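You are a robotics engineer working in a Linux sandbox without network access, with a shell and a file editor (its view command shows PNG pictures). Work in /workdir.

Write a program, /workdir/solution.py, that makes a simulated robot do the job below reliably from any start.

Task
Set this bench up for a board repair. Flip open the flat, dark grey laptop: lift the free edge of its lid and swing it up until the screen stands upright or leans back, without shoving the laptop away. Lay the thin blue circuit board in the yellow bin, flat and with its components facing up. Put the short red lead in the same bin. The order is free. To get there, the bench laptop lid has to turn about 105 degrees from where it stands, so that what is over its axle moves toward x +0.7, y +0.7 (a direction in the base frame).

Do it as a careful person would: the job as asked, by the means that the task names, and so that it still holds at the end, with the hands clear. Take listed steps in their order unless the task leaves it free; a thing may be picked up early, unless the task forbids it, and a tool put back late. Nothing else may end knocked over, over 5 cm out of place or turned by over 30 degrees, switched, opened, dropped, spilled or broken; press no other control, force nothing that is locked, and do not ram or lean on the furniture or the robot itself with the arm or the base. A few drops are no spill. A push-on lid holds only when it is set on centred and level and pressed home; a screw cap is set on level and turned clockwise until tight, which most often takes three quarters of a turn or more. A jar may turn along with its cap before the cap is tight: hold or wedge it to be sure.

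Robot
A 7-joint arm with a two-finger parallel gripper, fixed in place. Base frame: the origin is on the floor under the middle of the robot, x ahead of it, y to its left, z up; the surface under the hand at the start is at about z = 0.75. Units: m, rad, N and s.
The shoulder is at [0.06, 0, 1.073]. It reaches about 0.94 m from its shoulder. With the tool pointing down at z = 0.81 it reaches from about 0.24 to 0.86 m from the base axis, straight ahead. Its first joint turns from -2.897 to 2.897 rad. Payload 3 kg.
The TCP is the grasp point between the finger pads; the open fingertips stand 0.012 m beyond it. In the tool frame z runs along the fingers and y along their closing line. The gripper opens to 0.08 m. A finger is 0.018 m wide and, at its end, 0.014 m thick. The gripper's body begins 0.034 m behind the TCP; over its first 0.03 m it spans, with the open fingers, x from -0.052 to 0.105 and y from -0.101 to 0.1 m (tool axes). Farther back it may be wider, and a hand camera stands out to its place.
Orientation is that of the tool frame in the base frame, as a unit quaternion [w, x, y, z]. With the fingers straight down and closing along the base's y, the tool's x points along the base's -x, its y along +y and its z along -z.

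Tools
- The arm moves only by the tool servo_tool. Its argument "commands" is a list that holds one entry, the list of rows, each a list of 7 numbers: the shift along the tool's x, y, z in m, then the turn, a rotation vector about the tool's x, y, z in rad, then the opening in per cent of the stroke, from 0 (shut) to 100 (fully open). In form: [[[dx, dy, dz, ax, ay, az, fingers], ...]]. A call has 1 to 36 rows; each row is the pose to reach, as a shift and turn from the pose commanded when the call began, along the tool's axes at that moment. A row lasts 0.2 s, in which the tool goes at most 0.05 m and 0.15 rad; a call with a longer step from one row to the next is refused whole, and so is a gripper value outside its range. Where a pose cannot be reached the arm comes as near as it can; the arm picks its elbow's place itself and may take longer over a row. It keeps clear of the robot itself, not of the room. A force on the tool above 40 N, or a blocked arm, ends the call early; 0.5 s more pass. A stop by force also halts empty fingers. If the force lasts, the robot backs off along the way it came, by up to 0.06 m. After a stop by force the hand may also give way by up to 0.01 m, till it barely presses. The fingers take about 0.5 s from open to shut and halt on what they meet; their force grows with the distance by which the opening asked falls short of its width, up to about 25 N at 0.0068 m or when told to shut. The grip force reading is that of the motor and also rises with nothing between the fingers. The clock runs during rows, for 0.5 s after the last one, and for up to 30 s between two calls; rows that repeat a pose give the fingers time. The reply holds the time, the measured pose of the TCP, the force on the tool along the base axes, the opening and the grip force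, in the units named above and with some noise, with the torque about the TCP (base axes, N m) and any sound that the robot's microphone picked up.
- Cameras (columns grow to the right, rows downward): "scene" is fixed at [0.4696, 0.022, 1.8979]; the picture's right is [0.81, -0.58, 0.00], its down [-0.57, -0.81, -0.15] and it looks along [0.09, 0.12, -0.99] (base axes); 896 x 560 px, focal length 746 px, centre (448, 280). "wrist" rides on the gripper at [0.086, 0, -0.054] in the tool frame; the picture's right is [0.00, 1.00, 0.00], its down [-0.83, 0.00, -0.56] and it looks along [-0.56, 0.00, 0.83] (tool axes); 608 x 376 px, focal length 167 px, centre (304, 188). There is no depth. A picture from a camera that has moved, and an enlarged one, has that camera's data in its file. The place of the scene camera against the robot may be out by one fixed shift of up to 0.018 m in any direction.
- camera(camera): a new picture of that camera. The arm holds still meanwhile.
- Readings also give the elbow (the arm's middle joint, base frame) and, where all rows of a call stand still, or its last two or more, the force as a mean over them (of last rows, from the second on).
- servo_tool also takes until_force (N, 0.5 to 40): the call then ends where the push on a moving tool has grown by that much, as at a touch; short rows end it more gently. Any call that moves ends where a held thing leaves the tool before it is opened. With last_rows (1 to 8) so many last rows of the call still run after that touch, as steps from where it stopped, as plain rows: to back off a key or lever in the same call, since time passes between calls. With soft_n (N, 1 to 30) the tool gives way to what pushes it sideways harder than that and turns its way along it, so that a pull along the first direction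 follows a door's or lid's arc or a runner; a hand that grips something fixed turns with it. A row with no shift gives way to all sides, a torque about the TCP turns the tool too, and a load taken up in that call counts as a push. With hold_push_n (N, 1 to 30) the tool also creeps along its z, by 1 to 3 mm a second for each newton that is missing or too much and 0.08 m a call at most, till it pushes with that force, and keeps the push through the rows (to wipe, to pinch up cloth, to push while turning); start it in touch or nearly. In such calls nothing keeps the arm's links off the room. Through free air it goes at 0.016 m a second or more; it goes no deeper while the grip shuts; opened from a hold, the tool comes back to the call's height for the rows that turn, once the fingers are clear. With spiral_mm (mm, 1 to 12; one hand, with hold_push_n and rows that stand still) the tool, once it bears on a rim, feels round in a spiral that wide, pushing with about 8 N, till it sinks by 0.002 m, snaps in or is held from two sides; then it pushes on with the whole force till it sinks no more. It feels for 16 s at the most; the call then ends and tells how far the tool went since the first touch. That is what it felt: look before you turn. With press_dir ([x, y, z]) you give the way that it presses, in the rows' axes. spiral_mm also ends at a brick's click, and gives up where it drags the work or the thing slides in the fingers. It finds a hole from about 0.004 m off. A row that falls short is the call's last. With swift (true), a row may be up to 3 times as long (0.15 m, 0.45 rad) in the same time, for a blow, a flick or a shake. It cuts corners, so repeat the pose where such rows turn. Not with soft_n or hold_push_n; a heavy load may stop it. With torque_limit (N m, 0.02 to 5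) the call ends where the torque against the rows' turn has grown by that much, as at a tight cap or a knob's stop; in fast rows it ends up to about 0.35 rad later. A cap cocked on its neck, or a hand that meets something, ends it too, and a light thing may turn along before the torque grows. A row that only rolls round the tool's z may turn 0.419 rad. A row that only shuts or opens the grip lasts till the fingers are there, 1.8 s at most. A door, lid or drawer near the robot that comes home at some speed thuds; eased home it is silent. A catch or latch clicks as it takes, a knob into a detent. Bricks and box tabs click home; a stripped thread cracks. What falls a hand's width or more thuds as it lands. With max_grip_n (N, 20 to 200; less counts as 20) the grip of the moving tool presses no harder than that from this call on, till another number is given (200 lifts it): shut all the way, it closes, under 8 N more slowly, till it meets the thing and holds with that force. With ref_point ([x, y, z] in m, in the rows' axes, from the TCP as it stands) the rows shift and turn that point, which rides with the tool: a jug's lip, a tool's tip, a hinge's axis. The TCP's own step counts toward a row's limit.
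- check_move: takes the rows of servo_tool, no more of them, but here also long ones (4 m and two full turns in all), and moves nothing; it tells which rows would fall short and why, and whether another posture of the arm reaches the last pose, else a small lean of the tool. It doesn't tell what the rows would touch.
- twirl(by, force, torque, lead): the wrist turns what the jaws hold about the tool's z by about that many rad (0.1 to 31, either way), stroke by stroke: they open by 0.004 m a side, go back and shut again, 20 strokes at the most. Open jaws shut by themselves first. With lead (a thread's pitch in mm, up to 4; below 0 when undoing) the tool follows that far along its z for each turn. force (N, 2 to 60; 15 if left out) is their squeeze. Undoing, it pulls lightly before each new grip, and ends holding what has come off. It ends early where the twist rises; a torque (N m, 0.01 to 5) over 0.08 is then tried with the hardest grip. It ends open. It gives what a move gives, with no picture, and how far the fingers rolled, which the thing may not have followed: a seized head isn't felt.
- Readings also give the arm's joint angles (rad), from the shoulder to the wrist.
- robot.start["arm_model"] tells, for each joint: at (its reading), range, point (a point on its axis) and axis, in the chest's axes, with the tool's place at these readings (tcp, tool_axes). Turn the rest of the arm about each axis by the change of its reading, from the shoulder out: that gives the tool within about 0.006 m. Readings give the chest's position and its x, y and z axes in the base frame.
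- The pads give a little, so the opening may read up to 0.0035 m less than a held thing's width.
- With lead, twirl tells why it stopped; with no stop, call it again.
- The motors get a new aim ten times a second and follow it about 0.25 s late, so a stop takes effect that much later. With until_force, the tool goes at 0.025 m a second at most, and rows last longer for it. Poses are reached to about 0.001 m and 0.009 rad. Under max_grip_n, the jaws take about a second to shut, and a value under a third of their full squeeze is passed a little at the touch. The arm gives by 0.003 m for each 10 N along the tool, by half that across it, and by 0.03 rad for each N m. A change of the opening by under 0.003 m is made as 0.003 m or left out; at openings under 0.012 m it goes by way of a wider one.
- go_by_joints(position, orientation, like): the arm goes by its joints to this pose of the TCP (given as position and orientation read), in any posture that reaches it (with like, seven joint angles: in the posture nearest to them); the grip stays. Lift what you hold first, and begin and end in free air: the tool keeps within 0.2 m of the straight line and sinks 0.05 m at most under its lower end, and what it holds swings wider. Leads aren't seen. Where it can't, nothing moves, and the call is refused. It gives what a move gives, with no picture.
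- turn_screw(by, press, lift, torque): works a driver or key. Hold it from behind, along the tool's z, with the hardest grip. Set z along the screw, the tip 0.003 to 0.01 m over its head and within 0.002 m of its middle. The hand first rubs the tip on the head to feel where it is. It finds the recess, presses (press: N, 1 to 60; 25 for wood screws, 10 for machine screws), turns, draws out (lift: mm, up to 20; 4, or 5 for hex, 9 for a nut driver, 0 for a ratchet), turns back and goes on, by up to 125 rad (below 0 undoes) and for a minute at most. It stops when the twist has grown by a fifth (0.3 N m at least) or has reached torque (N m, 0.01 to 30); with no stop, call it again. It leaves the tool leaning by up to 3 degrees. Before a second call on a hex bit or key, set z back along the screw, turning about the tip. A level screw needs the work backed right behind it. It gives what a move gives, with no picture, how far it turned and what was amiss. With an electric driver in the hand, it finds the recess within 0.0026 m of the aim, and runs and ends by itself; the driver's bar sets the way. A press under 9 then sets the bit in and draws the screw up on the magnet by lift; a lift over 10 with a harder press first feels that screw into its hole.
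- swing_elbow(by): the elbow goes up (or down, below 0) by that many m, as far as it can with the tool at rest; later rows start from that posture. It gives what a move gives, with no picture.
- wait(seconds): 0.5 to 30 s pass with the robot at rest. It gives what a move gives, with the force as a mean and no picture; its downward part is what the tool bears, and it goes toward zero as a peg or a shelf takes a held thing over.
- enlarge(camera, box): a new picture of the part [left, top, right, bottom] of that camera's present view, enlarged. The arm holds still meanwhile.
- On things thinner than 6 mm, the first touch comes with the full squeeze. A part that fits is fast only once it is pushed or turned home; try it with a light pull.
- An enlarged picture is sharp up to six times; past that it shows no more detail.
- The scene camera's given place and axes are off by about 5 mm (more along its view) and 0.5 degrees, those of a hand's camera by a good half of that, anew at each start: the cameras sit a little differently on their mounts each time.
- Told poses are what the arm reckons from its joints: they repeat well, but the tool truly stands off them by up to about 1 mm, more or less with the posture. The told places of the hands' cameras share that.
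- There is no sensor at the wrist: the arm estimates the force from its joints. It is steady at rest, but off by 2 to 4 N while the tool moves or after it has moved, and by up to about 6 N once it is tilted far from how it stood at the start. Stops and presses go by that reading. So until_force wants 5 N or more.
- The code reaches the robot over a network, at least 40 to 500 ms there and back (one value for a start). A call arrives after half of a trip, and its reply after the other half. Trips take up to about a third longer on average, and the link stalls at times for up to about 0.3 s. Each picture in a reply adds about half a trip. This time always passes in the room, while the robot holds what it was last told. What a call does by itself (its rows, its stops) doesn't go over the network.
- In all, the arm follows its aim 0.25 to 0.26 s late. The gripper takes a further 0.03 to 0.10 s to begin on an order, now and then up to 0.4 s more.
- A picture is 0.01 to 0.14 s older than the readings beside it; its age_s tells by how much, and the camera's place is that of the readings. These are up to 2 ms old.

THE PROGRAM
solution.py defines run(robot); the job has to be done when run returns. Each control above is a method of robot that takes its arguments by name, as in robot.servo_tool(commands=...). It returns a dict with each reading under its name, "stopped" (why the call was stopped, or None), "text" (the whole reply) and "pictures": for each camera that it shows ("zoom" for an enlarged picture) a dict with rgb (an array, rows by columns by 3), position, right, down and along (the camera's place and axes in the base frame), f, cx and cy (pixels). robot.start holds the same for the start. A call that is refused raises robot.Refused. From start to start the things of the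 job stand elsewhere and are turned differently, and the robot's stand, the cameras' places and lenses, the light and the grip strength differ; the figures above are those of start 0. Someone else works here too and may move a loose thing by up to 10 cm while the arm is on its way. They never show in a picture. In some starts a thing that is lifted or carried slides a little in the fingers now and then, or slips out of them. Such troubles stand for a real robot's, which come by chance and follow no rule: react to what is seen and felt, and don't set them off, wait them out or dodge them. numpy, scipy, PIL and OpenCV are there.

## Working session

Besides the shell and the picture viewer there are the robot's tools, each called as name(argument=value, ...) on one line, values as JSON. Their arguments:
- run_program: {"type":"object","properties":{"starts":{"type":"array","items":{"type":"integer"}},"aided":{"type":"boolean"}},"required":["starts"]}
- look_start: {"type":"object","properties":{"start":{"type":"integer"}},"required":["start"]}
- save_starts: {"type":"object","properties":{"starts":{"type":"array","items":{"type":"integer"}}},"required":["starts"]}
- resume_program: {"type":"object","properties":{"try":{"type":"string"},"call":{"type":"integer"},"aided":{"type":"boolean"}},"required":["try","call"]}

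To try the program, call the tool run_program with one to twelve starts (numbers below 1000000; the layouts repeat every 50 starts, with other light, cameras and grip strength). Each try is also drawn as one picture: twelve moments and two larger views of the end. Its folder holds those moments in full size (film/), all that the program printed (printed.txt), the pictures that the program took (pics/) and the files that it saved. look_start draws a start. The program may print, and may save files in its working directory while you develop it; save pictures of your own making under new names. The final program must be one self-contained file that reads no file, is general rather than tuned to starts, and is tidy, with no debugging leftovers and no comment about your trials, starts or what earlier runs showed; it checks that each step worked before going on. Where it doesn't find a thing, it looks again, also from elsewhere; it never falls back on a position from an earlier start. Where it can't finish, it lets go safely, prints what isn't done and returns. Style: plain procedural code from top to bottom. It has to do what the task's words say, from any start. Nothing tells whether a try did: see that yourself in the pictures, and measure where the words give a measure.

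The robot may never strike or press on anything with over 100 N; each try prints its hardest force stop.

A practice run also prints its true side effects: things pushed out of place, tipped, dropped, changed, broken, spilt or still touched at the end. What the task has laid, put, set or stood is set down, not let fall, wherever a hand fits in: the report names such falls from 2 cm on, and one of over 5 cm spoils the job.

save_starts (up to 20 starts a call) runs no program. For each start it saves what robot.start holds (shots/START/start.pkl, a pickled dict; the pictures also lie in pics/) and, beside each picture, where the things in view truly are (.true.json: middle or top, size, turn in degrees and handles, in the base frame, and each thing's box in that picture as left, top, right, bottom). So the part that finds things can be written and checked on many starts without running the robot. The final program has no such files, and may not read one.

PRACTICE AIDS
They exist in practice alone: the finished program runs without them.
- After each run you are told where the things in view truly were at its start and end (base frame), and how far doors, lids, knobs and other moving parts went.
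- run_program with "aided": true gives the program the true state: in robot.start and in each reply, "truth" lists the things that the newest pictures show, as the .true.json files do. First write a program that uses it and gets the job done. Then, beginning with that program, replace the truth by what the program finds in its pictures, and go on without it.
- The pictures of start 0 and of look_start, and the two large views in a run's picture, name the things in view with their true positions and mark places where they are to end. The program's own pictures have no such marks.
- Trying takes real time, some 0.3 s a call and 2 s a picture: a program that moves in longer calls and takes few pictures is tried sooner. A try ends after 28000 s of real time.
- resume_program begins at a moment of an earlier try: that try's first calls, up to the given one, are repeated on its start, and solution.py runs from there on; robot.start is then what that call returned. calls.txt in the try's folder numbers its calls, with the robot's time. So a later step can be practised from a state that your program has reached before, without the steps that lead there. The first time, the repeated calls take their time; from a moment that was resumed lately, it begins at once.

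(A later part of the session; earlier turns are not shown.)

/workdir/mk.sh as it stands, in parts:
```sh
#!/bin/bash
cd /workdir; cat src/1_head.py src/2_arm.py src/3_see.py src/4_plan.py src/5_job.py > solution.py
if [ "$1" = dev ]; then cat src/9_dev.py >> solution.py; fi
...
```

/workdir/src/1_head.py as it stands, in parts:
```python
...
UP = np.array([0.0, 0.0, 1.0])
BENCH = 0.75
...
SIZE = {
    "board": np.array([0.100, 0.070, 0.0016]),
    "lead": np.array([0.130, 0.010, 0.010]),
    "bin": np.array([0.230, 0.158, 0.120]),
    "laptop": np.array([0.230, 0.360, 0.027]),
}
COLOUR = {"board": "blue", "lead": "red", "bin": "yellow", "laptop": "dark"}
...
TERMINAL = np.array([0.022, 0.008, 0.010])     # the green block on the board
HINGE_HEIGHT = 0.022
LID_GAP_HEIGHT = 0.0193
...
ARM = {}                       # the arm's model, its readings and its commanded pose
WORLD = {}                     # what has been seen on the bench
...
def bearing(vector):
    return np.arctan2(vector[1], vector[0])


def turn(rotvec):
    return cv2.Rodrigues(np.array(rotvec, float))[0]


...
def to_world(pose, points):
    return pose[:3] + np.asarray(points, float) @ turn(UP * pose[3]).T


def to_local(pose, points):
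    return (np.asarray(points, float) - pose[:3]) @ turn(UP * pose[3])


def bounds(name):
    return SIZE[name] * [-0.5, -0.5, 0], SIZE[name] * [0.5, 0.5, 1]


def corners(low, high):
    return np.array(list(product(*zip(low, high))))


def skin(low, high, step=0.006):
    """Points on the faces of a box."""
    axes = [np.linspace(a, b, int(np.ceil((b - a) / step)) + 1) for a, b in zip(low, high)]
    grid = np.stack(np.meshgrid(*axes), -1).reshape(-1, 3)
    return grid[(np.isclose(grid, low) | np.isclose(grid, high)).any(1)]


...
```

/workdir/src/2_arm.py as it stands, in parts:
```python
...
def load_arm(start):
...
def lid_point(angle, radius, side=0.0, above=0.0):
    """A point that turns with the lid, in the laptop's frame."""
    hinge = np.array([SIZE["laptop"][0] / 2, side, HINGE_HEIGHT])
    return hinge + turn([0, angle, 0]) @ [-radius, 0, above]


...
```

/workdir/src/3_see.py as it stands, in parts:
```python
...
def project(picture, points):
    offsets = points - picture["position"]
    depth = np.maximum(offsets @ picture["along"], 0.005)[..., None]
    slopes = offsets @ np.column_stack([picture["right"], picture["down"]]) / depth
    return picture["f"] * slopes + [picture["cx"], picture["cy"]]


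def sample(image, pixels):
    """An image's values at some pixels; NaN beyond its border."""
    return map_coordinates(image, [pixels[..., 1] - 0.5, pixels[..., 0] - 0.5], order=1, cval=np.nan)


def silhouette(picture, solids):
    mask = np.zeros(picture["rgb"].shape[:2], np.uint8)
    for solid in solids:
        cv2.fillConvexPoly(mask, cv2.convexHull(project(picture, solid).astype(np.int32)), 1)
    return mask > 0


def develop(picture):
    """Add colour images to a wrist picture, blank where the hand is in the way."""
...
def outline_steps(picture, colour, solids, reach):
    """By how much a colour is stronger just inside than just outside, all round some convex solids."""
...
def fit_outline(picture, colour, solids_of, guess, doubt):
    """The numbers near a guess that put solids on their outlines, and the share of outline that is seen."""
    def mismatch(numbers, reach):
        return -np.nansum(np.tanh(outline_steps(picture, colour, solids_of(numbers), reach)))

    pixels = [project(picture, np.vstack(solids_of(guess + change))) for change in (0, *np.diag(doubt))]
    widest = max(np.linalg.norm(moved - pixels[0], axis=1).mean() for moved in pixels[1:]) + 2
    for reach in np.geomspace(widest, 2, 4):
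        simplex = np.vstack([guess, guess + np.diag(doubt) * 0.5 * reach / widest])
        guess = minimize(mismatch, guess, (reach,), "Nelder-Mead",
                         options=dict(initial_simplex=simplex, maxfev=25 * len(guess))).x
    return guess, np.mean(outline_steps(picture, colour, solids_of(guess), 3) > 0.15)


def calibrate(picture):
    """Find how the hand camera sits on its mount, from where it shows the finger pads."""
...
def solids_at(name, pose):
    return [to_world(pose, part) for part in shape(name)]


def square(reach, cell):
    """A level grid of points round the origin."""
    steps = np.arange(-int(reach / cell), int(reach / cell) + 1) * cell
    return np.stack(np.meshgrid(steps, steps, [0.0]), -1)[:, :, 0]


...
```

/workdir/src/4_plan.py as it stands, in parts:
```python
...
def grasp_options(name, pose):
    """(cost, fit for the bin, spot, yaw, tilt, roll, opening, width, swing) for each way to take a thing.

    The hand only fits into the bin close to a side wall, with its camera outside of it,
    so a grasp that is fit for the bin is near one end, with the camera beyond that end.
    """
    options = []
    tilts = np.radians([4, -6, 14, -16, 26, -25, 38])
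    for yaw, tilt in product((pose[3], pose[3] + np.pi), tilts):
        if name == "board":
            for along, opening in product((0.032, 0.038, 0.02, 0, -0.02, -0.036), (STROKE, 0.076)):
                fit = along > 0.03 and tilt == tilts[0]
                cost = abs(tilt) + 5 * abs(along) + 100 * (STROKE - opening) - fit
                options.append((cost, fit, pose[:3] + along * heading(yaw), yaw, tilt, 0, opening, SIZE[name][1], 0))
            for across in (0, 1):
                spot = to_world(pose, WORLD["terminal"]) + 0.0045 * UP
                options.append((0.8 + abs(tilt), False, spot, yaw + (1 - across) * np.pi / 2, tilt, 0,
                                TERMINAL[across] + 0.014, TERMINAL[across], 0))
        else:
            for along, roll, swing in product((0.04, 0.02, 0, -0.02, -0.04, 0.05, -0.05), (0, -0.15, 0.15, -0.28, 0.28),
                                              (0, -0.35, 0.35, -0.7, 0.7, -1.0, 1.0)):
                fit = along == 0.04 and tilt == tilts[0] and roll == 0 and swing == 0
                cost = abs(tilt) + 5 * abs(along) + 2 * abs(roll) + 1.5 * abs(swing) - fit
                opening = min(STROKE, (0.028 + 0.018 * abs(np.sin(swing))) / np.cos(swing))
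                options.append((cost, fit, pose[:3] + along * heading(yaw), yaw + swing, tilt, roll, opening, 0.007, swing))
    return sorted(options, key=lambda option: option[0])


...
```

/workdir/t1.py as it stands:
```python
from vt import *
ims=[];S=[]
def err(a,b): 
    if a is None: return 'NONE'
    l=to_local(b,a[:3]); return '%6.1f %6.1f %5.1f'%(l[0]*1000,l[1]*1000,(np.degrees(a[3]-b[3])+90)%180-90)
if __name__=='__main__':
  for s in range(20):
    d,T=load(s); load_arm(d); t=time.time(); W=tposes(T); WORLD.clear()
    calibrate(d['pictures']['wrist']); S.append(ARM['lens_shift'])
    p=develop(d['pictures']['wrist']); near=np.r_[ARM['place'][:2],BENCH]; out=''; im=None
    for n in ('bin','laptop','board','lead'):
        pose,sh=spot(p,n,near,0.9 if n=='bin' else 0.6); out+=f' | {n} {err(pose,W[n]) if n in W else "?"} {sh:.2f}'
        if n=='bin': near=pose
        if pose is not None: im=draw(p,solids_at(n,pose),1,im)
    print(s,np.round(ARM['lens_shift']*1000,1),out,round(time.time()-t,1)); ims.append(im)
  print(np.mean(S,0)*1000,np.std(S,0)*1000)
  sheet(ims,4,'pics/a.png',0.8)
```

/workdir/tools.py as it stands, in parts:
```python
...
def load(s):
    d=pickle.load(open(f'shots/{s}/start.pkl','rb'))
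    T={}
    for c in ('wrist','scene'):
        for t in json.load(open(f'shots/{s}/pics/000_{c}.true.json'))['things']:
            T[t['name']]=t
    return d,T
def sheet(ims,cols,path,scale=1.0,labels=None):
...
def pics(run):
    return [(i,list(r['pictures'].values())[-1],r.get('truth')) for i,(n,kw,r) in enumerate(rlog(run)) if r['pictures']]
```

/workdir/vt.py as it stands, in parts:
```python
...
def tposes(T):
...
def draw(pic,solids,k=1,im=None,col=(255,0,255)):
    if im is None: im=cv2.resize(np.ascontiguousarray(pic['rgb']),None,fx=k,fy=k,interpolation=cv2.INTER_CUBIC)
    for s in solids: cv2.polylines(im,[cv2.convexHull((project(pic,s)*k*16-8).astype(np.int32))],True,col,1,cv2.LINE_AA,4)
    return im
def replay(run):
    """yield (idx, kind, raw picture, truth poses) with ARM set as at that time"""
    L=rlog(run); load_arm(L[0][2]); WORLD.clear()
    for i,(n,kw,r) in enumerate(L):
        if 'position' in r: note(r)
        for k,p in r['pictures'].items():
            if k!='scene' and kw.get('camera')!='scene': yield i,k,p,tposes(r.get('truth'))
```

```bash
cd /workdir && python3 - <<'EOF'
s=open('src/3_see.py').read()
s=s[:s.index('def square')]
s=s.replace('''    return guess, np.mean(outline_steps(picture, colour, solids_of(guess), 3) > 0.15)
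''','''    steps = outline_steps(picture, colour, solids_of(guess), 3)
    return guess, (steps > 0.12).sum() / max(np.isfinite(steps).sum(), 0.4 * len(steps))
''')
s+='''def grid(xs, ys):
    return np.stack(np.meshgrid(xs, ys, [0.0], indexing="ij"), -1)[:, :, 0]


def square(reach, cell):
    steps = np.arange(-int(reach / cell), int(reach / cell) + 1) * cell
    return grid(steps, steps)


def search(picture, name, near, reach):
    """Rough poses near a place at which a thing's colour fills its footprint and little else."""
    cell, border = {"board": (0.004, 0.012), "lead": (0.0025, 0.012)}.get(name, (0.008, 0.025))
    half = np.array([0.055, 0.0055]) if name == "lead" else SIZE[name][:2] / 2
    places, window = np.r_[near[:2], BENCH] + square(reach + 0.1, cell), square(np.linalg.norm(half + border), cell)
    view = sample(picture[COLOUR[name]], project(picture, places + SIZE[name][2] / 2 * UP))
    if "edge" in WORLD:
        view[np.abs(to_local(WORLD["edge"], places)[..., 0] - 0.27) > 0.3] = np.nan
    if name == "laptop":
        view = np.clip(view - np.nanmedian(picture["dark"]), -0.2, 0.6)
    view, best, angles = np.nan_to_num(view), np.zeros(view.shape), np.zeros(view.shape)
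    for angle in np.arange(30) * np.pi / 30:
        local = np.abs(window @ turn(UP * angle))[..., :2]
        inside = (local < half).all(-1) & (local[..., 0] > (0.013 if name == "lead" else -1))
        around = (local < half + border).all(-1) & ~inside
        score = cv2.filter2D(view, -1, inside / inside.sum() - around / around.sum(), borderType=cv2.BORDER_CONSTANT)
        angles[score > best] = angle
        best = np.maximum(best, score)
    poses, least = [], max(0.1, 0.5 * best.max())
    while len(poses) < 3 and best.max() > least:
        peak = np.unravel_index(best.argmax(), best.shape)
        swings = np.arange(6) * np.pi / 6 if name == "bin" else [0]
        poses += [np.r_[places[peak], angles[peak] + swing] for swing in swings]
        best[np.linalg.norm(places - places[peak], axis=-1) < half.max()] = 0
    return poses


def settle(picture, name, pose, doubt):
    """A rough pose moved onto the thing's outline, and the share of the outline that is seen."""
    def solids_of(change):
        return solids_at(name, pose + np.insert(change, 2, 0))

    doubts = [doubt, doubt, 2 * doubt / SIZE[name].max()]
    change, share = fit_outline(picture, COLOUR[name], solids_of, np.zeros(3), doubts)
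    return pose + np.insert(change, 2, 0), share


def facing(picture, name, pose):
    """Of the two headings that an outline allows, the right one; None for a board that lies face down."""
    both = [pose, pose + [0, 0, 0, np.pi]]
    if name != "board":
        inward = WORLD["edge"][3] if "edge" in WORLD else bearing(pose)
        return max(both, key=lambda way: np.cos(way[3] - inward))
    block = TERMINAL_AT + skin(TERMINAL * [-0.5, -0.5, 0], TERMINAL * [0.5, 0.5, 1], 0.003)
    green = [np.nan_to_num(sample(picture["green"], project(picture, to_world(way, block))), nan=0.2).mean() for way in both]
    return both[np.argmax(green)] if max(green) > 0.1 else None


def candidates(picture, name, near, reach):
    fits = [settle(picture, name, pose, 0.07 * SIZE[name][0]) for pose in search(picture, name, near, reach)]
    return sorted(fits, key=lambda fit: -fit[1])[:3]


def find_edge(picture, inside):
    """Note the bench's front edge, where the warm top ends between a place on it and the robot, and the top's tint."""
    depths, best = np.arange(-0.6, -0.08, 0.004), (0.015, None)
    ground = grid(depths, np.linspace(-0.6, 0.6, 60))
    for angle in bearing(inside) + np.radians(np.arange(-75, 75, 0.5)):
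        pose = np.r_[inside[:3], angle]
        warm = sample(picture["warm"], project(picture, to_world(pose, ground)))
        steps = np.nan_to_num(np.clip(warm[2:] - warm[:-2], -0.08, 0.08)).mean(1)
        if steps.max() > best[0]:
            best = steps.max(), np.r_[to_world(pose, [depths[steps.argmax() + 1], 0, 0]), angle]
    if best[1] is not None:
        WORLD["edge"] = best[1]
        pixels = project(picture, to_world(best[1], grid([0.02, 0.04], np.linspace(-0.5, 0.5, 60))))
        tint = np.array([np.nanmedian(sample(plane.astype(float), pixels)) for plane in cv2.split(picture["rgb"])])
        WORLD["tint"] = (tint / tint.max()).astype(np.float32)
    return best[0]


def find_clutter(picture):
    """Note boxes round the dark things on the bench that are no part of the job."""
    known = [to_world(WORLD[name], corners(bounds(name)[0] - 0.01, bounds(name)[1] + 0.01)) for name in SIZE if name in WORLD]
    ground = grid(np.arange(0.012, 0.5, 0.004), np.arange(-0.9, 0.9, 0.004))
    dark = np.where(silhouette(picture, known), np.nan, picture["dark"]) - np.nanmedian(picture["dark"])
    mask = (sample(dark, project(picture, to_world(WORLD["edge"], ground))) > 0.9).astype(np.uint8)
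    mask = cv2.morphologyEx(mask, cv2.MORPH_OPEN, np.ones((5, 5)))
    WORLD["clutter"] = []
    for column, row, columns, rows, area in cv2.connectedComponentsWithStats(mask)[2][1:]:
        if area > 250:
            low, high = ground[row, column], ground[row + rows - 1, column + columns - 1]
            WORLD["clutter"].append((WORLD["edge"], low, high + CLUTTER_HEIGHT * UP))


def lid_solid(pose, angle):
    plate = corners([0, -SIZE["laptop"][1] / 2, -0.001], [SIZE["laptop"][0], SIZE["laptop"][1] / 2, 0.005])
    return to_world(pose, [lid_point(angle, *corner) for corner in plate])


def fit_laptop(picture, pose):
    """The laptop's pose and its lid's angle near a known pose, and the share of outline that is seen."""
    base = corners(bounds("laptop")[0], bounds("laptop")[1] - 0.009 * UP)

    def solids_of(numbers):
        moved = pose + np.insert(numbers[:3], 2, 0)
        return [to_world(moved, base), lid_solid(moved, numbers[3])]

    angles = np.radians(np.arange(0, 126, 1.5))
    scores = [np.nansum(np.tanh(outline_steps(picture, "dark", [lid_solid(pose, angle)], 6))) for angle in angles]
    guess = np.r_[0, 0, 0, angles[np.argmax(scores)]]
    numbers, share = fit_outline(picture, "dark", solids_of, guess, [0.008, 0.008, 0.04, 0.04])
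    return pose + np.insert(numbers[:3], 2, 0), numbers[3], share
'''
open('src/3_see.py','w').write(s)
h=open('src/1_head.py').read()
h=h.replace('HINGE_HEIGHT = 0.022','TERMINAL_AT = np.array([-0.031, 0.028, 0.0])\nCLUTTER_HEIGHT = 0.045\nHINGE_HEIGHT = 0.022')
open('src/1_head.py','w').write(h)
p=open('src/4_plan.py').read()
p=p.replace('WORLD["terminal"]','TERMINAL_AT')
open('src/4_plan.py','w').write(p)
EOF
cat > t4.py <<'EOF'
from t1 import *
for s in range(20):
    d,T=load(s); load_arm(d); t=time.time(); W=tposes(T); WORLD.clear()
    calibrate(d['pictures']['wrist'])
    p=develop(d['pictures']['wrist']); near=np.r_[ARM['place'][:2],BENCH]; out=''; im=None
    for n in ('bin','laptop','board','lead'):
        c=candidates(p,n,near,0.9 if n=='bin' else 0.6); pose,sh=c[0] if c else (None,0); out+=f' | {n} {err(pose,W[n]) if n in W else "?"} {sh:.2f}'
        if n=='bin': near=pose; e=find_edge(p,pose); out+=' edge %.3f u=%.3f a=%.1f'%(e,-to_local(WORLD['edge'],W['laptop'][:3])[0],(np.degrees(WORLD['edge'][3]-W['laptop'][3])+180)%360-180); p=develop(d['pictures']['wrist'])
        if pose is not None and sh>0.5: im=draw(p,solids_at(n,pose),1,im); WORLD[n]=pose
    find_clutter(p); draw(p,[to_world(a,corners(l,h)) for a,l,h in WORLD['clutter']],1,im,(0,255,0))
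    print(s,out,round(time.time()-t,1)); ims.append(im)
sheet(ims,4,'pics/a.png',0.8)
EOF
python3 t4.py
cat > t5.py <<'EOF'
from t1 import *
import sys
for run in sys.argv[1:]:
  print(run); ims=[]; lab=[]
  for i,k,raw,W in replay(run):
    if i==0:
        calibrate(raw); p=develop(raw); find_edge(p,W['bin']); continue
    p=develop(raw); out=''; im=p['rgb'].copy()
    for n in ('bin','laptop','board','lead'):
        if n not in W: out+=' | '+' '*32; continue
        if n=='laptop':
            pose,a,sh=fit_laptop(p,W[n]+[0.004,-0.004,0,0.01]); out+=f' | lap {err(pose,W[n])} {np.degrees(a):5.1f}/{np.degrees(W["lid"]):.0f} {sh:.2f}'; draw(p,[lid_solid(pose,a)],1,im); continue
        c=candidates(p,n,W[n],0.15); pose,sh=c[0] if c else (None,0); out+=f' | {n} {err(pose,W[n]):19s} {sh:.2f}'
        if c: draw(p,solids_at(n,pose),1,im)
        if n=='board' and c:
            f=facing(p,n,pose); out+=' '+('none' if f is None else 'ok' if np.cos(f[3]-W[n][3])>0 else 'FLIP')
    print('%3d %s z=%.2f'%(i,k[0],ARM['place'][2]-BENCH),out); ims.append(im); lab.append(i)
  sheet(ims,5,f'pics/{run}.png',0.64,lab)
EOF
python3 t5.py 008_start6 008_start2
```

```text
0  | bin    0.6    0.2  -0.2 1.00 edge 0.057 u=-0.172 a=-0.0 | laptop   -0.3    0.4  -0.1 1.00 | board   -0.4    2.7  -2.6 0.83 | lead  -86.9 -987.8  49.8 0.45 2.0
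1  | bin    4.0   -4.6  -0.4 1.00 edge 0.060 u=-0.168 a=0.1 | laptop    1.7   -2.0   0.1 1.00 | board    3.2   -4.8   0.5 0.84 | lead   -6.3   -6.8   0.5 0.87 2.0
2  | bin   -0.5    0.1   0.8 1.00 edge 0.072 u=-0.228 a=-0.2 | laptop  220.3 -273.9 -84.4 0.51 | board  171.1  777.7  67.7 0.91 | lead -769.2 -202.1 -14.4 0.50 2.0
3  | bin    4.1   -1.5  -0.1 1.00 edge 0.052 u=-0.215 a=0.5 | laptop    1.0   -4.9   0.1 0.99 | board   -3.2   -2.2  -1.6 0.83 | lead -326.0  692.6  61.7 0.44 2.0
4  | bin   -0.1   -2.5   0.1 1.00 edge 0.070 u=-0.172 a=0.1 | laptop   -1.7   -1.5  -0.1 1.00 | board   -1.9    2.9  -1.8 0.84 | lead -634.4  586.1  73.9 0.52 2.0
5  | bin   -0.3   -0.6  -0.1 1.00 edge 0.045 u=-0.177 a=0.2 | laptop  209.1 -290.5 -88.3 0.37 | board    1.4    0.2  -0.6 0.82 | lead   -0.9    2.1  -0.2 0.79 2.0
6  | bin    0.7   -2.6   0.0 1.00 edge 0.073 u=-0.171 a=-0.2 | laptop   -1.1   -0.7  -0.1 1.00 | board    0.9    2.2  -1.4 0.92 | lead  803.0   79.9 -80.0 0.41 2.1
7  | bin   -0.6    0.1   0.5 1.00 edge 0.053 u=-0.127 a=0.4 | laptop   -3.2   -7.6   0.8 1.00 | board    2.3    1.4  -1.5 0.97 | lead    3.8   -2.2   0.0 0.93 2.0
8  | bin   -2.7   -2.1   0.0 1.00 edge 0.070 u=-0.177 a=-0.2 | laptop   -2.4    0.3  -0.3 1.00 | board    2.0   -5.7  -1.0 0.94 | lead   -1.7    6.0  -0.3 0.79 2.0
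9  | bin   -0.5    3.0  -0.0 1.00 edge 0.057 u=-0.171 a=-0.3 | laptop   -1.2    2.9  -0.2 1.00 | board    4.1   -3.7  -0.9 0.96 | lead -464.1  181.6 -81.5 0.39 2.1
10  | bin    1.8   -1.8  -0.4 1.00 edge 0.072 u=-0.137 a=-0.2 | laptop   -0.1    0.6   0.0 1.00 | board   -3.1   -0.9   1.0 0.99 | lead -260.0  779.5 -47.2 0.38 2.1
11  | bin    1.1   -4.2  -0.2 1.00 edge 0.057 u=-0.175 a=0.1 | laptop   -1.0   -2.8  -0.0 1.00 | board   -3.6    2.8  -1.3 0.83 | lead -443.4  789.4  74.3 0.45 2.1
12  | bin   -2.3    1.6   0.3 1.00 edge 0.056 u=-0.174 a=-0.1 | laptop   -5.0   -1.5   0.3 1.00 | board   -0.9   -0.9  -3.6 0.82 | lead  542.3 -479.3 -68.1 0.40 2.0
13  | bin    4.4   -5.3   0.1 1.00 edge 0.055 u=-0.170 a=-0.1 | laptop    1.5   -2.2  -0.1 1.00 | board   -3.8   -3.4  -1.1 0.82 | lead  128.7  706.3  34.5 0.44 2.0
14  | bin    6.7   -1.5  -0.0 1.00 edge 0.071 u=-0.168 a=0.4 | laptop    1.2   -0.2   0.4 1.00 | board   -0.9   -4.0  -0.6 0.83 | lead  948.3  273.1 -18.5 0.45 2.2
15  | bin    2.9    1.3   1.0 1.00 edge 0.055 u=-0.184 a=0.5 | laptop    0.9    0.2   0.0 1.00 | board    0.8    0.4  -2.1 0.86 | lead    4.9    1.5   1.6 0.93 1.9
16  | bin    2.3    0.9   0.1 1.00 edge 0.061 u=-0.169 a=-0.0 | laptop    0.1    2.1   0.1 1.00 | board    0.4   -0.1  -2.8 0.84 | lead -702.0 -367.3 -15.4 0.44 2.0
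17  | bin    3.0    2.4   0.5 1.00 edge 0.046 u=-0.172 a=-0.2 | laptop    0.5    0.2   0.4 0.99 | board   -1.3    1.6  -1.2 0.86 | lead -553.5 -473.5   9.9 0.54 2.0
18  | bin   -2.6    2.7  -0.1 1.00 edge 0.044 u=-0.126 a=0.5 | laptop   -4.8   -1.3   0.1 1.00 | board   -2.5    3.3  -1.2 0.87 | lead  867.0 -499.2 -69.9 0.45 2.0
19  | bin    2.7    4.2   0.6 1.00 edge 0.066 u=-0.180 a=0.4 | laptop   -1.3    3.1   0.2 1.00 | board -589.0 -306.5   5.4 0.97 | lead -717.7  481.0 -61.4 0.51 2.0
008_start6
  2 w z=0.30  | bin    1.8   -0.5   0.3 1.00 | lap    0.0   -2.0   0.1  -0.5/-0 0.89 | board   -0.4    1.0   0.4 0.81 ok | lead   -1.8   -1.4  -0.2 0.95
  3 z z=0.30  | bin    1.5   -0.2   0.4 0.95 | lap    5.8   -1.6  -0.2  -0.1/-0 0.39 | board   -8.5    5.6  51.2 0.19 FLIP | lead   -1.5   -1.6  -0.0 0.89
  5 w z=0.25  | bin  115.6   -3.3   0.9 0.58 | lap   -1.1   -0.5  -0.2  -0.5/-0 0.88 | board   -0.8    0.8   0.2 0.78 ok | lead   -1.4   -2.0  -0.0 0.93
  6 z z=0.25  | bin NONE                0.00 | lap    0.3   -2.8   0.9   5.5/-0 0.34 | board   -0.5    0.6   0.2 0.93 ok | lead NONE                0.00
  9 w z=0.09  | bin   55.2 -113.7 -39.2 0.54 | lap   10.0   -5.1  -4.9  -5.8/-0 0.54 | board   -0.2    0.3   0.3 0.91 ok | lead   -1.7   -2.4  -0.9 0.85
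 10 z z=0.09  | bin NONE                0.00 | lap   18.5   -8.1  -6.5  -5.8/-0 0.42 | board   -0.3    0.3   0.2 0.97 ok | lead NONE                0.00
 15 w z=0.09  | bin   56.8 -114.6 -39.1 0.54 | lap   -0.8  -21.6   0.2   2.6/-0 0.49 | board  -27.5  -78.6   2.6 0.72 none | lead   -1.8   -2.4  -0.8 0.85
 21 w z=0.09  | bin  123.2  -17.3  -5.0 0.00 | lap   13.4   -4.1  -4.6  -6.5/-0 0.61 | board    0.1    0.1  -0.2 0.92 ok | lead   -1.4   -2.7  -0.7 0.89
 23 w z=0.25  | bin    2.0    1.4   1.2 1.00 | lap   -0.9   -0.5  -0.1  -0.8/-0 0.82 | board   -0.2    0.8  -0.3 0.81 ok | lead   -1.4   -1.7  -0.0 0.93
 24 z z=0.25  | bin NONE                0.00 | lap   14.5   -2.9  -2.5  -5.5/-0 0.28 | board   -0.1    0.7  -0.2 0.93 ok | lead NONE                0.00
 27 w z=0.08  | bin NONE                0.00 | lap    2.3    3.6  -0.5  18.0/-0 0.34 | board   -0.7    0.0  -0.2 0.88 ok | lead  -59.0  -54.0  84.0 0.46
 28 z z=0.08  | bin NONE                0.00 | lap    0.0   -5.7   0.6   0.0/-0 0.00 | board   -0.6    0.0  -0.1 0.92 ok | lead NONE                0.00
 34 w z=0.08  | bin NONE                0.00 | lap    1.7    5.1   0.2  16.4/-0 0.35 | board  -44.5  -17.2 -89.8 0.60 none | lead   -2.8    2.1   7.7 0.33
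 36 w z=0.12  | bin    1.1    0.8   0.3 0.58 | lap   -0.3   -5.1   1.1   0.8/-0 0.21 | board -129.7  -40.0  -1.1 0.65 none | lead    2.2    0.2  -1.3 1.00
 38 w z=0.10  | bin  117.9   62.7 -59.4 0.40 | lap    0.1    2.3  -1.8   0.7/-0 0.09 | board  -60.6  -39.7   1.5 0.57 FLIP | lead   16.8    0.6  -2.0 0.75
 40 w z=0.04  | bin   -6.3  -44.8  31.0 0.00 | lap    0.0   -5.7   0.6   0.0/-0 0.00 | board NONE                0.00 | lead NONE                0.00
 43 w z=0.10  | bin  130.7   57.5  43.0 0.48 | lap    2.3    3.9   2.4  84.7/-0 0.00 | board  -33.0  -16.1 -87.6 0.22 none | lead   16.6    0.4  -1.4 0.82
 47 w z=0.20  | bin  141.4   -1.1  -0.2 0.43 | lap    1.6   -4.3  -0.7  -3.4/-0 0.79 | board    0.3    5.1   0.8 0.74 ok | lead   -1.8   -1.3  -0.2 0.89
 48 z z=0.20  | bin  141.4   -3.4  -1.4 0.39 | lap    5.4   -0.4  -1.1  -2.1/-0 0.26 | board    0.0    3.9  -0.2 0.80 ok | lead   -0.8   -1.3  -0.1 0.82
 50 w z=0.25  | bin    2.2    0.1  -0.8 1.00 | lap    2.1    3.7  -0.2  -7.7/-0 0.87 | board    1.1   10.4  -4.1 0.65 ok | lead    0.9   -1.3  -0.1 0.95
 51 z z=0.25  | bin NONE                0.00 | lap    0.0   -5.7   0.6   0.0/-0 0.00 | board NONE                0.00 | lead    0.1   -2.2  -0.1 0.48
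 54 w z=0.09  | bin  -68.8    1.3   0.6 0.17 | lap    0.0   -5.7   0.6   0.0/-0 0.00 | board NONE                0.00 | lead    2.2   -0.5   0.2 0.83
 55 z z=0.09  | bin NONE                0.00 | lap    0.0   -5.7   0.6   0.0/-0 0.00 | board NONE                0.00 | lead    0.5   -0.8   0.1 0.79
 61 w z=0.09  | bin NONE                0.00 | lap    0.0   -5.7   0.6   0.0/-0 0.00 | board NONE                0.00 | lead  -41.0  -12.4  -4.3 0.53
 67 w z=0.09  | bin    2.9    2.2   0.5 0.73 | lap    0.0   -5.7   0.6   0.0/-0 0.00 | board NONE                0.00 | lead    2.0   -0.2  -0.1 0.83
 69 w z=0.25  | bin    2.1    0.2  -0.1 1.00 | lap    2.0    2.8  -0.3  -7.4/-0 0.86 | board    1.5    9.5  -3.3 0.73 ok | lead   -0.2   -0.3  -0.2 0.93
 70 z z=0.25  | bin NONE                0.00 | lap    0.0   -5.7   0.6   0.0/-0 0.00 | board NONE                0.00 | lead    0.5   -1.3  -0.3 0.46
 72 w z=0.08  | bin NONE                0.00 | lap    0.0   -5.7   0.6   0.0/-0 0.00 | board NONE                0.00 | lead    1.7   -0.2  -0.2 0.80
 73 z z=0.08  | bin NONE                0.00 | lap    0.0   -5.7   0.6   0.0/-0 0.00 | board NONE                0.00 | lead    2.1   -0.8  -0.1 0.63
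 79 w z=0.08  | bin NONE                0.00 | lap    0.0   -5.7   0.6   0.0/-0 0.00 | board NONE                0.00 | lead   50.5    0.7   0.2 0.44
 81 w z=0.13  | bin    0.8    1.2   0.3 0.69 | lap  -15.4   26.9   4.7 101.7/-0 0.00 | board  -30.4    5.8  -1.1 0.48 none | lead   57.6   -3.2  -2.3 0.50
 83 w z=0.11  | bin   82.0    6.0   5.2 0.46 | lap    2.5   -6.6   1.6  -0.4/-0 0.08 | board   -5.0   -6.8 -43.9 0.08 none | lead   42.6   -2.6  -2.1 0.30
 85 w z=0.04  | bin  -51.1  -38.5 -29.0 0.00 | lap    0.0   -5.7   0.6   0.0/-0 0.00 | board NONE                0.00 | lead NONE                0.00
 88 w z=0.11  | bin   58.8    5.4   3.7 0.60 | lap   -7.1    0.3   4.1   1.4/-0 0.03 | board   -3.7  -19.4 -47.1 0.14 none | lead    7.0   -1.2   0.2 0.59
 92 w z=0.20  | bin  141.3    0.6  -0.9 0.42 | lap    0.6   -4.8  -0.4  -2.9/-0 0.82 | board    0.2    3.8   0.0 0.73 ok | lead   -0.1   -2.4  -0.4 0.91
 93 z z=0.20  | bin  140.8   -3.1  -1.1 0.38 | lap    4.4   -4.9  -0.6  -4.5/-0 0.23 | board    0.0    3.4  -0.4 0.80 ok | lead   -0.0   -2.4  -0.5 0.86
 95 w z=0.30  | bin    2.6   -3.9   0.2 1.00 | lap   -0.5    0.0   0.1  -1.0/-0 1.00 | board NONE                0.00 | lead  -78.6   -2.9  -0.5 0.45
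 96 z z=0.30  | bin    1.3   -2.0  -0.0 0.60 | lap   -0.6   -0.0  -0.0  -0.5/-0 0.55 | board NONE                0.00 | lead NONE                0.00
 98 w z=0.12  | bin NONE                0.00 | lap    1.4    2.0  -0.1  -5.9/-0 0.76 | board NONE                0.00 | lead NONE                0.00
106 w z=0.20  | bin -125.9  123.2   1.5 0.05 | lap   -2.6    0.6   0.1   0.0/10 0.73 | board NONE                0.00 | lead   -0.1   -1.0  -3.0 0.92
108 w z=0.30  | bin  143.0   -2.0  -2.8 0.49 | lap    1.5    0.8  -0.1  -7.3/10 0.80 | board   -0.3    5.7  -7.2 0.79 ok | lead   -1.9   -4.0  -0.0 0.93
008_start2
  2 w z=0.30  | bin   -0.2   -0.4  -0.0 1.00 | lap    0.6    1.5  -0.4  -6.5/-0 0.88 | board   -2.3   -0.8  -1.1 0.78 ok | lead    2.6   -2.4   0.6 0.90
  3 z z=0.30  | bin   -1.6   -0.7   0.0 0.92 | lap    6.1   -0.1  -1.2  -4.9/-0 0.40 | board NONE                0.00 | lead   71.8   -1.5   1.2 1.00
  5 w z=0.25  | bin   -0.7   -1.4  -0.7 1.00 | lap    1.5    3.2  -0.2  -7.4/-0 0.82 | board   -2.1   -0.3  -1.2 0.76 ok | lead    0.8   -3.7  -1.8 0.90
  6 z z=0.25  | bin NONE                0.00 | lap    4.0   -4.0   0.6   0.0/-0 0.00 | board   -1.9   -0.5  -0.4 0.91 ok | lead NONE                0.00
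  8 w z=0.08  | bin NONE                0.00 | lap    5.6    3.2  -0.8  11.7/-0 0.20 | board   -0.5   -0.0  -0.3 0.81 ok | lead NONE                0.00
  9 z z=0.08  | bin NONE                0.00 | lap    4.0   -4.0   0.6   0.0/-0 0.00 | board   -0.3   -0.1  -0.4 0.90 ok | lead NONE                0.00
 15 w z=0.08  | bin NONE                0.00 | lap    7.5    1.6  -1.7   8.7/-0 0.23 | board    0.5   -0.2   0.2 0.82 ok | lead NONE                0.00
 18 w z=0.15  | bin -208.1  -43.5  -8.0 0.00 | lap    4.2    2.1  -1.0  15.2/-0 0.55 | board   -0.2   -0.2  -0.1 0.78 ok | lead   70.0    0.7   4.4 1.00
 21 w z=0.25  | bin    1.1    0.6   0.4 0.97 | lap    2.2    3.1  -0.2  -6.0/-0 0.80 | board   -0.8    0.1  -0.2 0.77 ok | lead    1.4   -1.4   0.5 0.90
 22 z z=0.25  | bin NONE                0.00 | lap    4.0   -4.0   0.6   0.0/-0 0.00 | board   -1.2   -0.1   0.1 0.92 ok | lead NONE                0.00
 24 w z=0.08  | bin NONE                0.00 | lap   28.5    2.6  -0.2  -6.7/-0 0.17 | board    0.1    0.0  -0.1 0.80 ok | lead NONE                0.00
 25 z z=0.08  | bin NONE                0.00 | lap    4.0   -4.0   0.6   0.0/-0 0.00 | board    0.1   -0.0   0.1 0.90 ok | lead NONE                0.00
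 31 w z=0.08  | bin NONE                0.00 | lap   17.0    2.8   0.7  -5.3/-0 0.16 | board   60.9  -37.8  -0.3 0.49 none | lead NONE                0.00
 33 w z=0.13  | bin  -34.4   36.7  87.1 0.54 | lap  -20.4   18.3   4.3  -2.8/-0 0.16 | board  140.1  -43.5   2.5 0.60 none | lead NONE                0.00
 35 w z=0.11  | bin   26.2    0.9   2.5 0.71 | lap    4.1   -3.0   0.5   0.3/-0 0.09 | board   41.0    4.1 -89.0 0.63 none | lead NONE                0.00
 37 w z=0.04  | bin  -38.4  -43.1 -20.0 0.00 | lap    4.0   -4.0   0.6   0.0/-0 0.00 | board NONE                0.00 | lead NONE                0.00
 40 w z=0.11  | bin   59.9   56.9 -46.8 0.42 | lap  -36.6   20.4   7.5  60.3/-0 0.00 | board    0.2    0.1   1.9 0.32 none | lead NONE                0.00
 44 w z=0.20  | bin  114.9    4.7   6.0 0.38 | lap   -0.1    2.4  -0.1  -8.3/-0 0.80 | board    0.2    3.3  -1.8 0.56 ok | lead    2.9   -1.3   0.2 0.87
 45 z z=0.20  | bin  114.8    7.4   6.7 0.34 | lap   -3.6   -5.4   1.8  -5.5/-0 0.23 | board   -0.5   -0.3  -0.9 0.74 ok | lead    2.4   -1.3   0.1 0.78
 47 w z=0.25  | bin    1.0   -0.2  -0.1 1.00 | lap    2.7    3.1  -0.3  13.7/-0 0.59 | board NONE                0.00 | lead    1.3   -1.9   0.3 0.91
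 48 z z=0.25  | bin NONE                0.00 | lap    4.0   -4.0   0.6   0.0/-0 0.00 | board NONE                0.00 | lead    1.6   -0.9   0.6 0.49
 51 w z=0.08  | bin NONE                0.00 | lap    4.0   -4.0   0.6   0.0/-0 0.00 | board NONE                0.00 | lead   -0.6    0.0   0.2 0.90
 52 z z=0.08  | bin NONE                0.00 | lap    4.0   -4.0   0.6   0.0/-0 0.00 | board NONE                0.00 | lead   68.8    0.8   0.0 0.49
 58 w z=0.08  | bin NONE                0.00 | lap    4.0   -4.0   0.6   0.0/-0 0.00 | board NONE                0.00 | lead   61.2   -0.6   2.1 0.45
 64 w z=0.08  | bin -145.7 -116.9  -6.7 0.00 | lap    4.0   -4.0   0.6   0.0/-0 0.00 | board NONE                0.00 | lead   -0.2    0.4   0.1 0.90
 66 w z=0.25  | bin    1.4    0.1   0.0 1.00 | lap    2.0    3.3  -0.4  -7.4/-0 0.81 | board NONE                0.00 | lead    0.3   -1.3   0.2 0.94
 67 z z=0.25  | bin NONE                0.00 | lap    4.0   -4.0   0.6   0.0/-0 0.00 | board NONE                0.00 | lead   -0.2   -1.1  -1.5 0.46
 70 w z=0.08  | bin  -91.2  -76.4  22.0 0.02 | lap    4.0   -4.0   0.6   0.0/-0 0.00 | board NONE                0.00 | lead    1.1    0.4   0.3 0.81
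 71 z z=0.08  | bin NONE                0.00 | lap    4.0   -4.0   0.6   0.0/-0 0.00 | board NONE                0.00 | lead    0.8   -0.3   0.3 0.61
 77 w z=0.08  | bin  -90.9  -76.7  22.2 0.02 | lap    4.0   -4.0   0.6   0.0/-0 0.00 | board NONE                0.00 | lead   46.5   -0.4   1.2 0.42
 79 w z=0.13  | bin    0.8    0.2  -0.5 0.67 | lap    5.7   -6.1   0.4  -3.0/-0 0.20 | board   -1.4   -3.2  -0.4 0.54 ok | lead   59.1   -0.1  -0.1 0.34
 81 w z=0.11  | bin   89.7  -51.6 -42.1 0.44 | lap   -0.3   -3.6   3.5   0.7/-0 0.10 | board  -16.8   19.4  82.2 0.54 ok | lead   41.6    1.5  -0.9 0.53
 83 w z=0.05  | bin  -52.8   23.4  35.3 0.08 | lap    3.5   -4.8   0.6   6.2/-0 0.03 | board NONE                0.00 | lead NONE                0.00
 86 w z=0.11  | bin   46.8  -39.8  89.0 0.54 | lap    4.2   -3.4   0.4   1.0/-0 0.14 | board  -16.0   20.7  81.6 0.49 ok | lead    8.1   -0.0   0.8 0.43
 90 w z=0.20  | bin  114.9    2.1   4.6 0.39 | lap    0.1    2.4  -0.1  -8.9/-0 0.79 | board   -1.2    3.4  -2.1 0.57 ok | lead    0.8   -0.3   0.4 0.91
 91 z z=0.20  | bin  115.3    1.5   2.4 0.40 | lap    2.3    2.0   0.0  -7.3/-0 0.21 | board   -0.7   -0.1  -0.6 0.71 ok | lead    0.2   -0.3   0.6 0.88
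 93 w z=0.30  | bin    0.2   -2.2   0.5 1.00 | lap   -1.6   -0.8   0.0  -2.8/-0 0.98 | board NONE                0.00 | lead NONE                0.00
 94 z z=0.30  | bin  -96.7   -1.3   0.1 0.25 | lap   -3.0   -2.8   0.7  -2.4/-0 0.71 | board NONE                0.00 | lead NONE                0.00
 96 w z=0.12  | bin NONE                0.00 | lap    0.9    1.1  -0.2  -5.9/-0 0.81 | board NONE                0.00 | lead NONE                0.00
104 w z=0.20  | bin  -75.8    4.2  16.7 0.15 | lap   -4.3    1.7   0.4  -3.7/14 0.70 | board   12.4   17.4  89.0 0.40 ok | lead NONE                0.00
106 w z=0.30  | bin   32.4  -34.8  89.1 0.46 | lap    0.3    0.6  -0.5  -4.0/14 0.79 | board   -3.7    6.9  -2.8 0.45 none | lead NONE                0.00
109 w z=0.09  | bin -175.4   64.3  79.7 0.02 | lap    3.2    3.9  -0.5  13.8/14 0.83 | board NONE                0.00 | lead NONE                0.00
112 w z=0.21  | bin  -22.7  -36.1 -84.1 0.32 | lap   -2.8    3.2   0.5 111.6/57 0.65 | board NONE                0.00 | lead NONE                0.00
114 w z=0.24  | bin   10.5    0.3   1.3 0.08 | lap    4.0   -5.6   1.8  78.1/82 0.34 | board  178.7 -111.7 -19.0 0.24 none | lead NONE                0.00
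116 w z=0.24  | bin NONE                0.00 | lap   -0.8   22.4   1.0 102.9/102 0.23 | board  160.3  -97.8  -3.1 0.02 none | lead NONE                0.00
119 w z=0.30  | bin    0.1   -1.5   0.8 1.00 | lap   -0.5   -0.5  -0.2  -4.7/102 0.72 | board  180.7 -127.4 -13.0 0.35 none | lead NONE                0.00
121 w z=0.30  | bin   33.2  -33.8  89.5 0.46 | lap   -0.3   -2.3  -0.5  -4.1/102 0.75 | board    2.5    6.1  -1.5 0.45 ok | lead NONE                0.00
```

```bash
cd /workdir && python3 -c "
from tools import *
P={i:p for i,p,t in pics('008_start2')}
sheet([P[i]['rgb'] for i in (93,96,104,106,109,112,114,116,119,121)],3,'pics/a.png',1.05,(93,96,104,106,109,112,114,116,119,121))
"; grep -n "" runs/008_start2/printed.txt | tail -15; sed -n 94,122p runs/008_start2/trace.txt
```

```text
9:grasp {'place': array([ 0.7481, -0.5175,  0.7625]), 'opening': np.float64(0.05177005012087606), 'width': 0.007, 'fit': False, 'pose': array([ 0.75  , -0.522 ,  0.75  , -1.1675])} [ 0.2416 -0.5663 -0.788 ]
10:touch True [-0.0001 -0.0006  0.0029]
11:held 0.0094
12:grasp {'place': array([ 0.5596, -0.3987,  0.7623]), 'opening': np.float64(0.028), 'width': 0.007, 'fit': True, 'pose': array([ 0.575 , -0.435 ,  0.75  , -1.1694])} [-0.0273  0.0642 -0.9976]
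13:touch True [-0.0003 -0.      0.0008]
14:held 0.0094
15:setdown 0.02940499790682339 [-0.075   0.0371  0.0488] [ 0.      0.2756 -0.9613]
16:bench touch -0.009327460283516387
17:gap [-0.0999 -0.1789  0.0194] [-0.4  1.1  1. ]
18:lift [-1.7 -1.6 -5.1]
19:lift [-0.7  1.8 -2.7]
20:lid 14.1 [-0.001  0.     0.     0.   ]
21:push 63.02535746439056 57.2 [-6.3  1.  -1. ] [ 0.0181  0.0036  0.     -0.04  ] [ 0.087  0.122  0.068  2.332  1.593  0.173 -1.257]
22:push 85.94366926962348 81.7 [-4.9  2.  -1.6] [ 0.0181  0.0036  0.     -0.04  ] [ 0.093  0.258  0.038  2.112  1.332  0.187 -1.007]
23:push 105.00000000000001 102.3 [-3.9 -0.1 -0.3] [ 0.0181  0.0036  0.     -0.04  ] [ 0.112  0.44   0.     1.876  1.187  0.202 -0.862]
94 enlarge snap<run<run<<module> cpu=16
95 go_by_joints travel<run<run<<module> cpu=16 t=132.9 p=[0.5241, -0.127, 0.8654] F=[-0.5, 2.4, -1.7] op=0.08 q=[-0.45, 0.35, -0.03, 2.2, 0.75, 1.13, -1.0] dq=0.03 dp=0.0001
96 camera snap<run<run<<module> cpu=16
97 servo_tool servo<move<run<run cpu=16 t=134.7 p=[0.5239, -0.1269, 0.8] F=[-1.7, 3.2, -1.0] op=0.08 q=[-0.45, 0.51, -0.01, 2.17, 0.79, 1.03, -1.08]
98 servo_tool servo<feel<run<run cpu=16 t=137.0 p=[0.524, -0.1274, 0.796] F=[0.2, 2.9, 0.8] op=0.0797 q=[-0.45, 0.52, -0.01, 2.16, 0.8, 1.03, -1.09] [stopped: stopped in row 8: the force on the tool changed by as much as was asked; the commanded pose now lies on the row's line, as far along as the tool got]
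99 servo_tool servo<move<run<run cpu=16 t=138.2 p=[0.524, -0.1243, 0.8053] F=[-1.3, 0.9, -1.4] op=0.08 q=[-0.45, 0.49, -0.01, 2.17, 0.79, 1.04, -1.07]
100 servo_tool servo<feel<run<run cpu=16 t=142.2 p=[0.5239, -0.1178, 0.8054] F=[-0.4, 1.1, 1.0] op=0.08 q=[-0.44, 0.48, -0.0, 2.19, 0.81, 1.03, -1.08] [stopped: stopped in row 17: the force on the tool changed by as much as was asked; the commanded pose now lies on the row's line, as far along as the tool got]
101 servo_tool servo<move<run<run cpu=16 t=145.3 p=[0.5265, -0.1175, 0.8185] F=[-1.7, -1.6, -5.1] op=0.08 q=[-0.43, 0.47, -0.02, 2.16, 0.75, 1.09, -0.97]
102 servo_tool servo<move<run<run cpu=16 t=150.1 p=[0.6031, -0.1178, 0.9534] F=[-0.7, 1.8, -2.7] op=0.08 q=[-0.37, 0.57, -0.05, 1.6, 0.53, 1.71, -0.34]
103 servo_tool servo<move<run<run cpu=16 t=151.6 p=[0.603, -0.2076, 0.9534] F=[-0.6, 2.7, 0.1] op=0.08 q=[-0.47, 0.71, -0.08, 1.36, 0.48, 1.85, -0.4]
104 camera snap<run<run<<module> cpu=16
105 go_by_joints travel<view<run<run cpu=16 t=154.3 p=[0.4939, -0.2497, 1.0504] F=[-0.3, 1.4, -1.1] op=0.08 q=[-0.49, -0.12, -0.03, 2.26, -0.01, 1.0, -0.52] dq=0.03 dp=0.0005
106 camera snap<run<run<<module> cpu=16
107 go_by_joints travel<run<run<<module> cpu=18 t=160.1 p=[0.4838, 0.0224, 0.9032] F=[-1.6, -0.2, -0.3] op=0.08 q=[-0.06, -0.07, 0.18, 2.68, 2.09, 0.26, -1.78] dq=0.19 dp=0.0006
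108 go_by_joints travel<run<run<<module> cpu=18 t=161.4 p=[0.4846, 0.0226, 0.8431] F=[-0.6, 1.5, -1.5] op=0.08 q=[0.1, 0.13, -0.02, 2.62, 2.35, 0.35, -2.12] dq=0.03 dp=0.0007
109 camera snap<run<run<<module> cpu=18
110 servo_tool servo<move<run<run cpu=18 t=163.1 p=[0.5162, 0.039, 0.797] F=[-6.6, 1.4, 0.5] op=0.0798 q=[0.13, 0.33, -0.04, 2.48, 2.46, 0.39, -2.22]
111 servo_tool servo<move<run<run cpu=18 t=169.8 p=[0.6272, 0.0382, 0.9624] F=[-6.3, 1.0, -1.0] op=0.08 q=[0.09, 0.12, 0.07, 2.33, 1.59, 0.17, -1.26]
112 camera snap<run<run<<module> cpu=18
113 servo_tool servo<move<run<run cpu=18 t=174.7 p=[0.7092, 0.0392, 0.9902] F=[-4.9, 2.0, -1.6] op=0.08 q=[0.09, 0.26, 0.04, 2.11, 1.33, 0.19, -1.01]
114 camera snap<run<run<<module> cpu=18
115 servo_tool servo<move<run<run cpu=18 t=179.5 p=[0.7807, 0.0383, 0.9868] F=[-3.9, -0.1, -0.3] op=0.08 q=[0.11, 0.44, 0.0, 1.88, 1.19, 0.2, -0.86]
116 camera snap<run<run<<module> cpu=18
117 servo_tool servo<move<run<run cpu=18 t=181.2 p=[0.7011, 0.0395, 1.0064] F=[0.8, 2.8, -1.1] op=0.08 q=[0.08, 0.21, 0.06, 2.14, 1.36, 0.17, -1.03]
118 go_by_joints travel<view<run<run cpu=18 t=183.9 p=[0.4938, 0.0434, 1.05] F=[-0.3, 2.5, 0.3] op=0.08 q=[0.09, -0.31, 0.01, 2.46, -0.0, 0.99, 0.1] dq=0.01 dp=0.0003
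119 camera snap<run<run<<module> cpu=18
120 go_by_joints travel<view<run<run cpu=18 t=186.9 p=[0.4939, -0.25, 1.0505] F=[-1.9, 2.3, -0.4] op=0.08 q=[-0.48, -0.12, -0.04, 2.26, -0.01, 1.0, -0.52] dq=0.04 dp=0.0005
121 camera snap<run<run<<module> cpu=18
```

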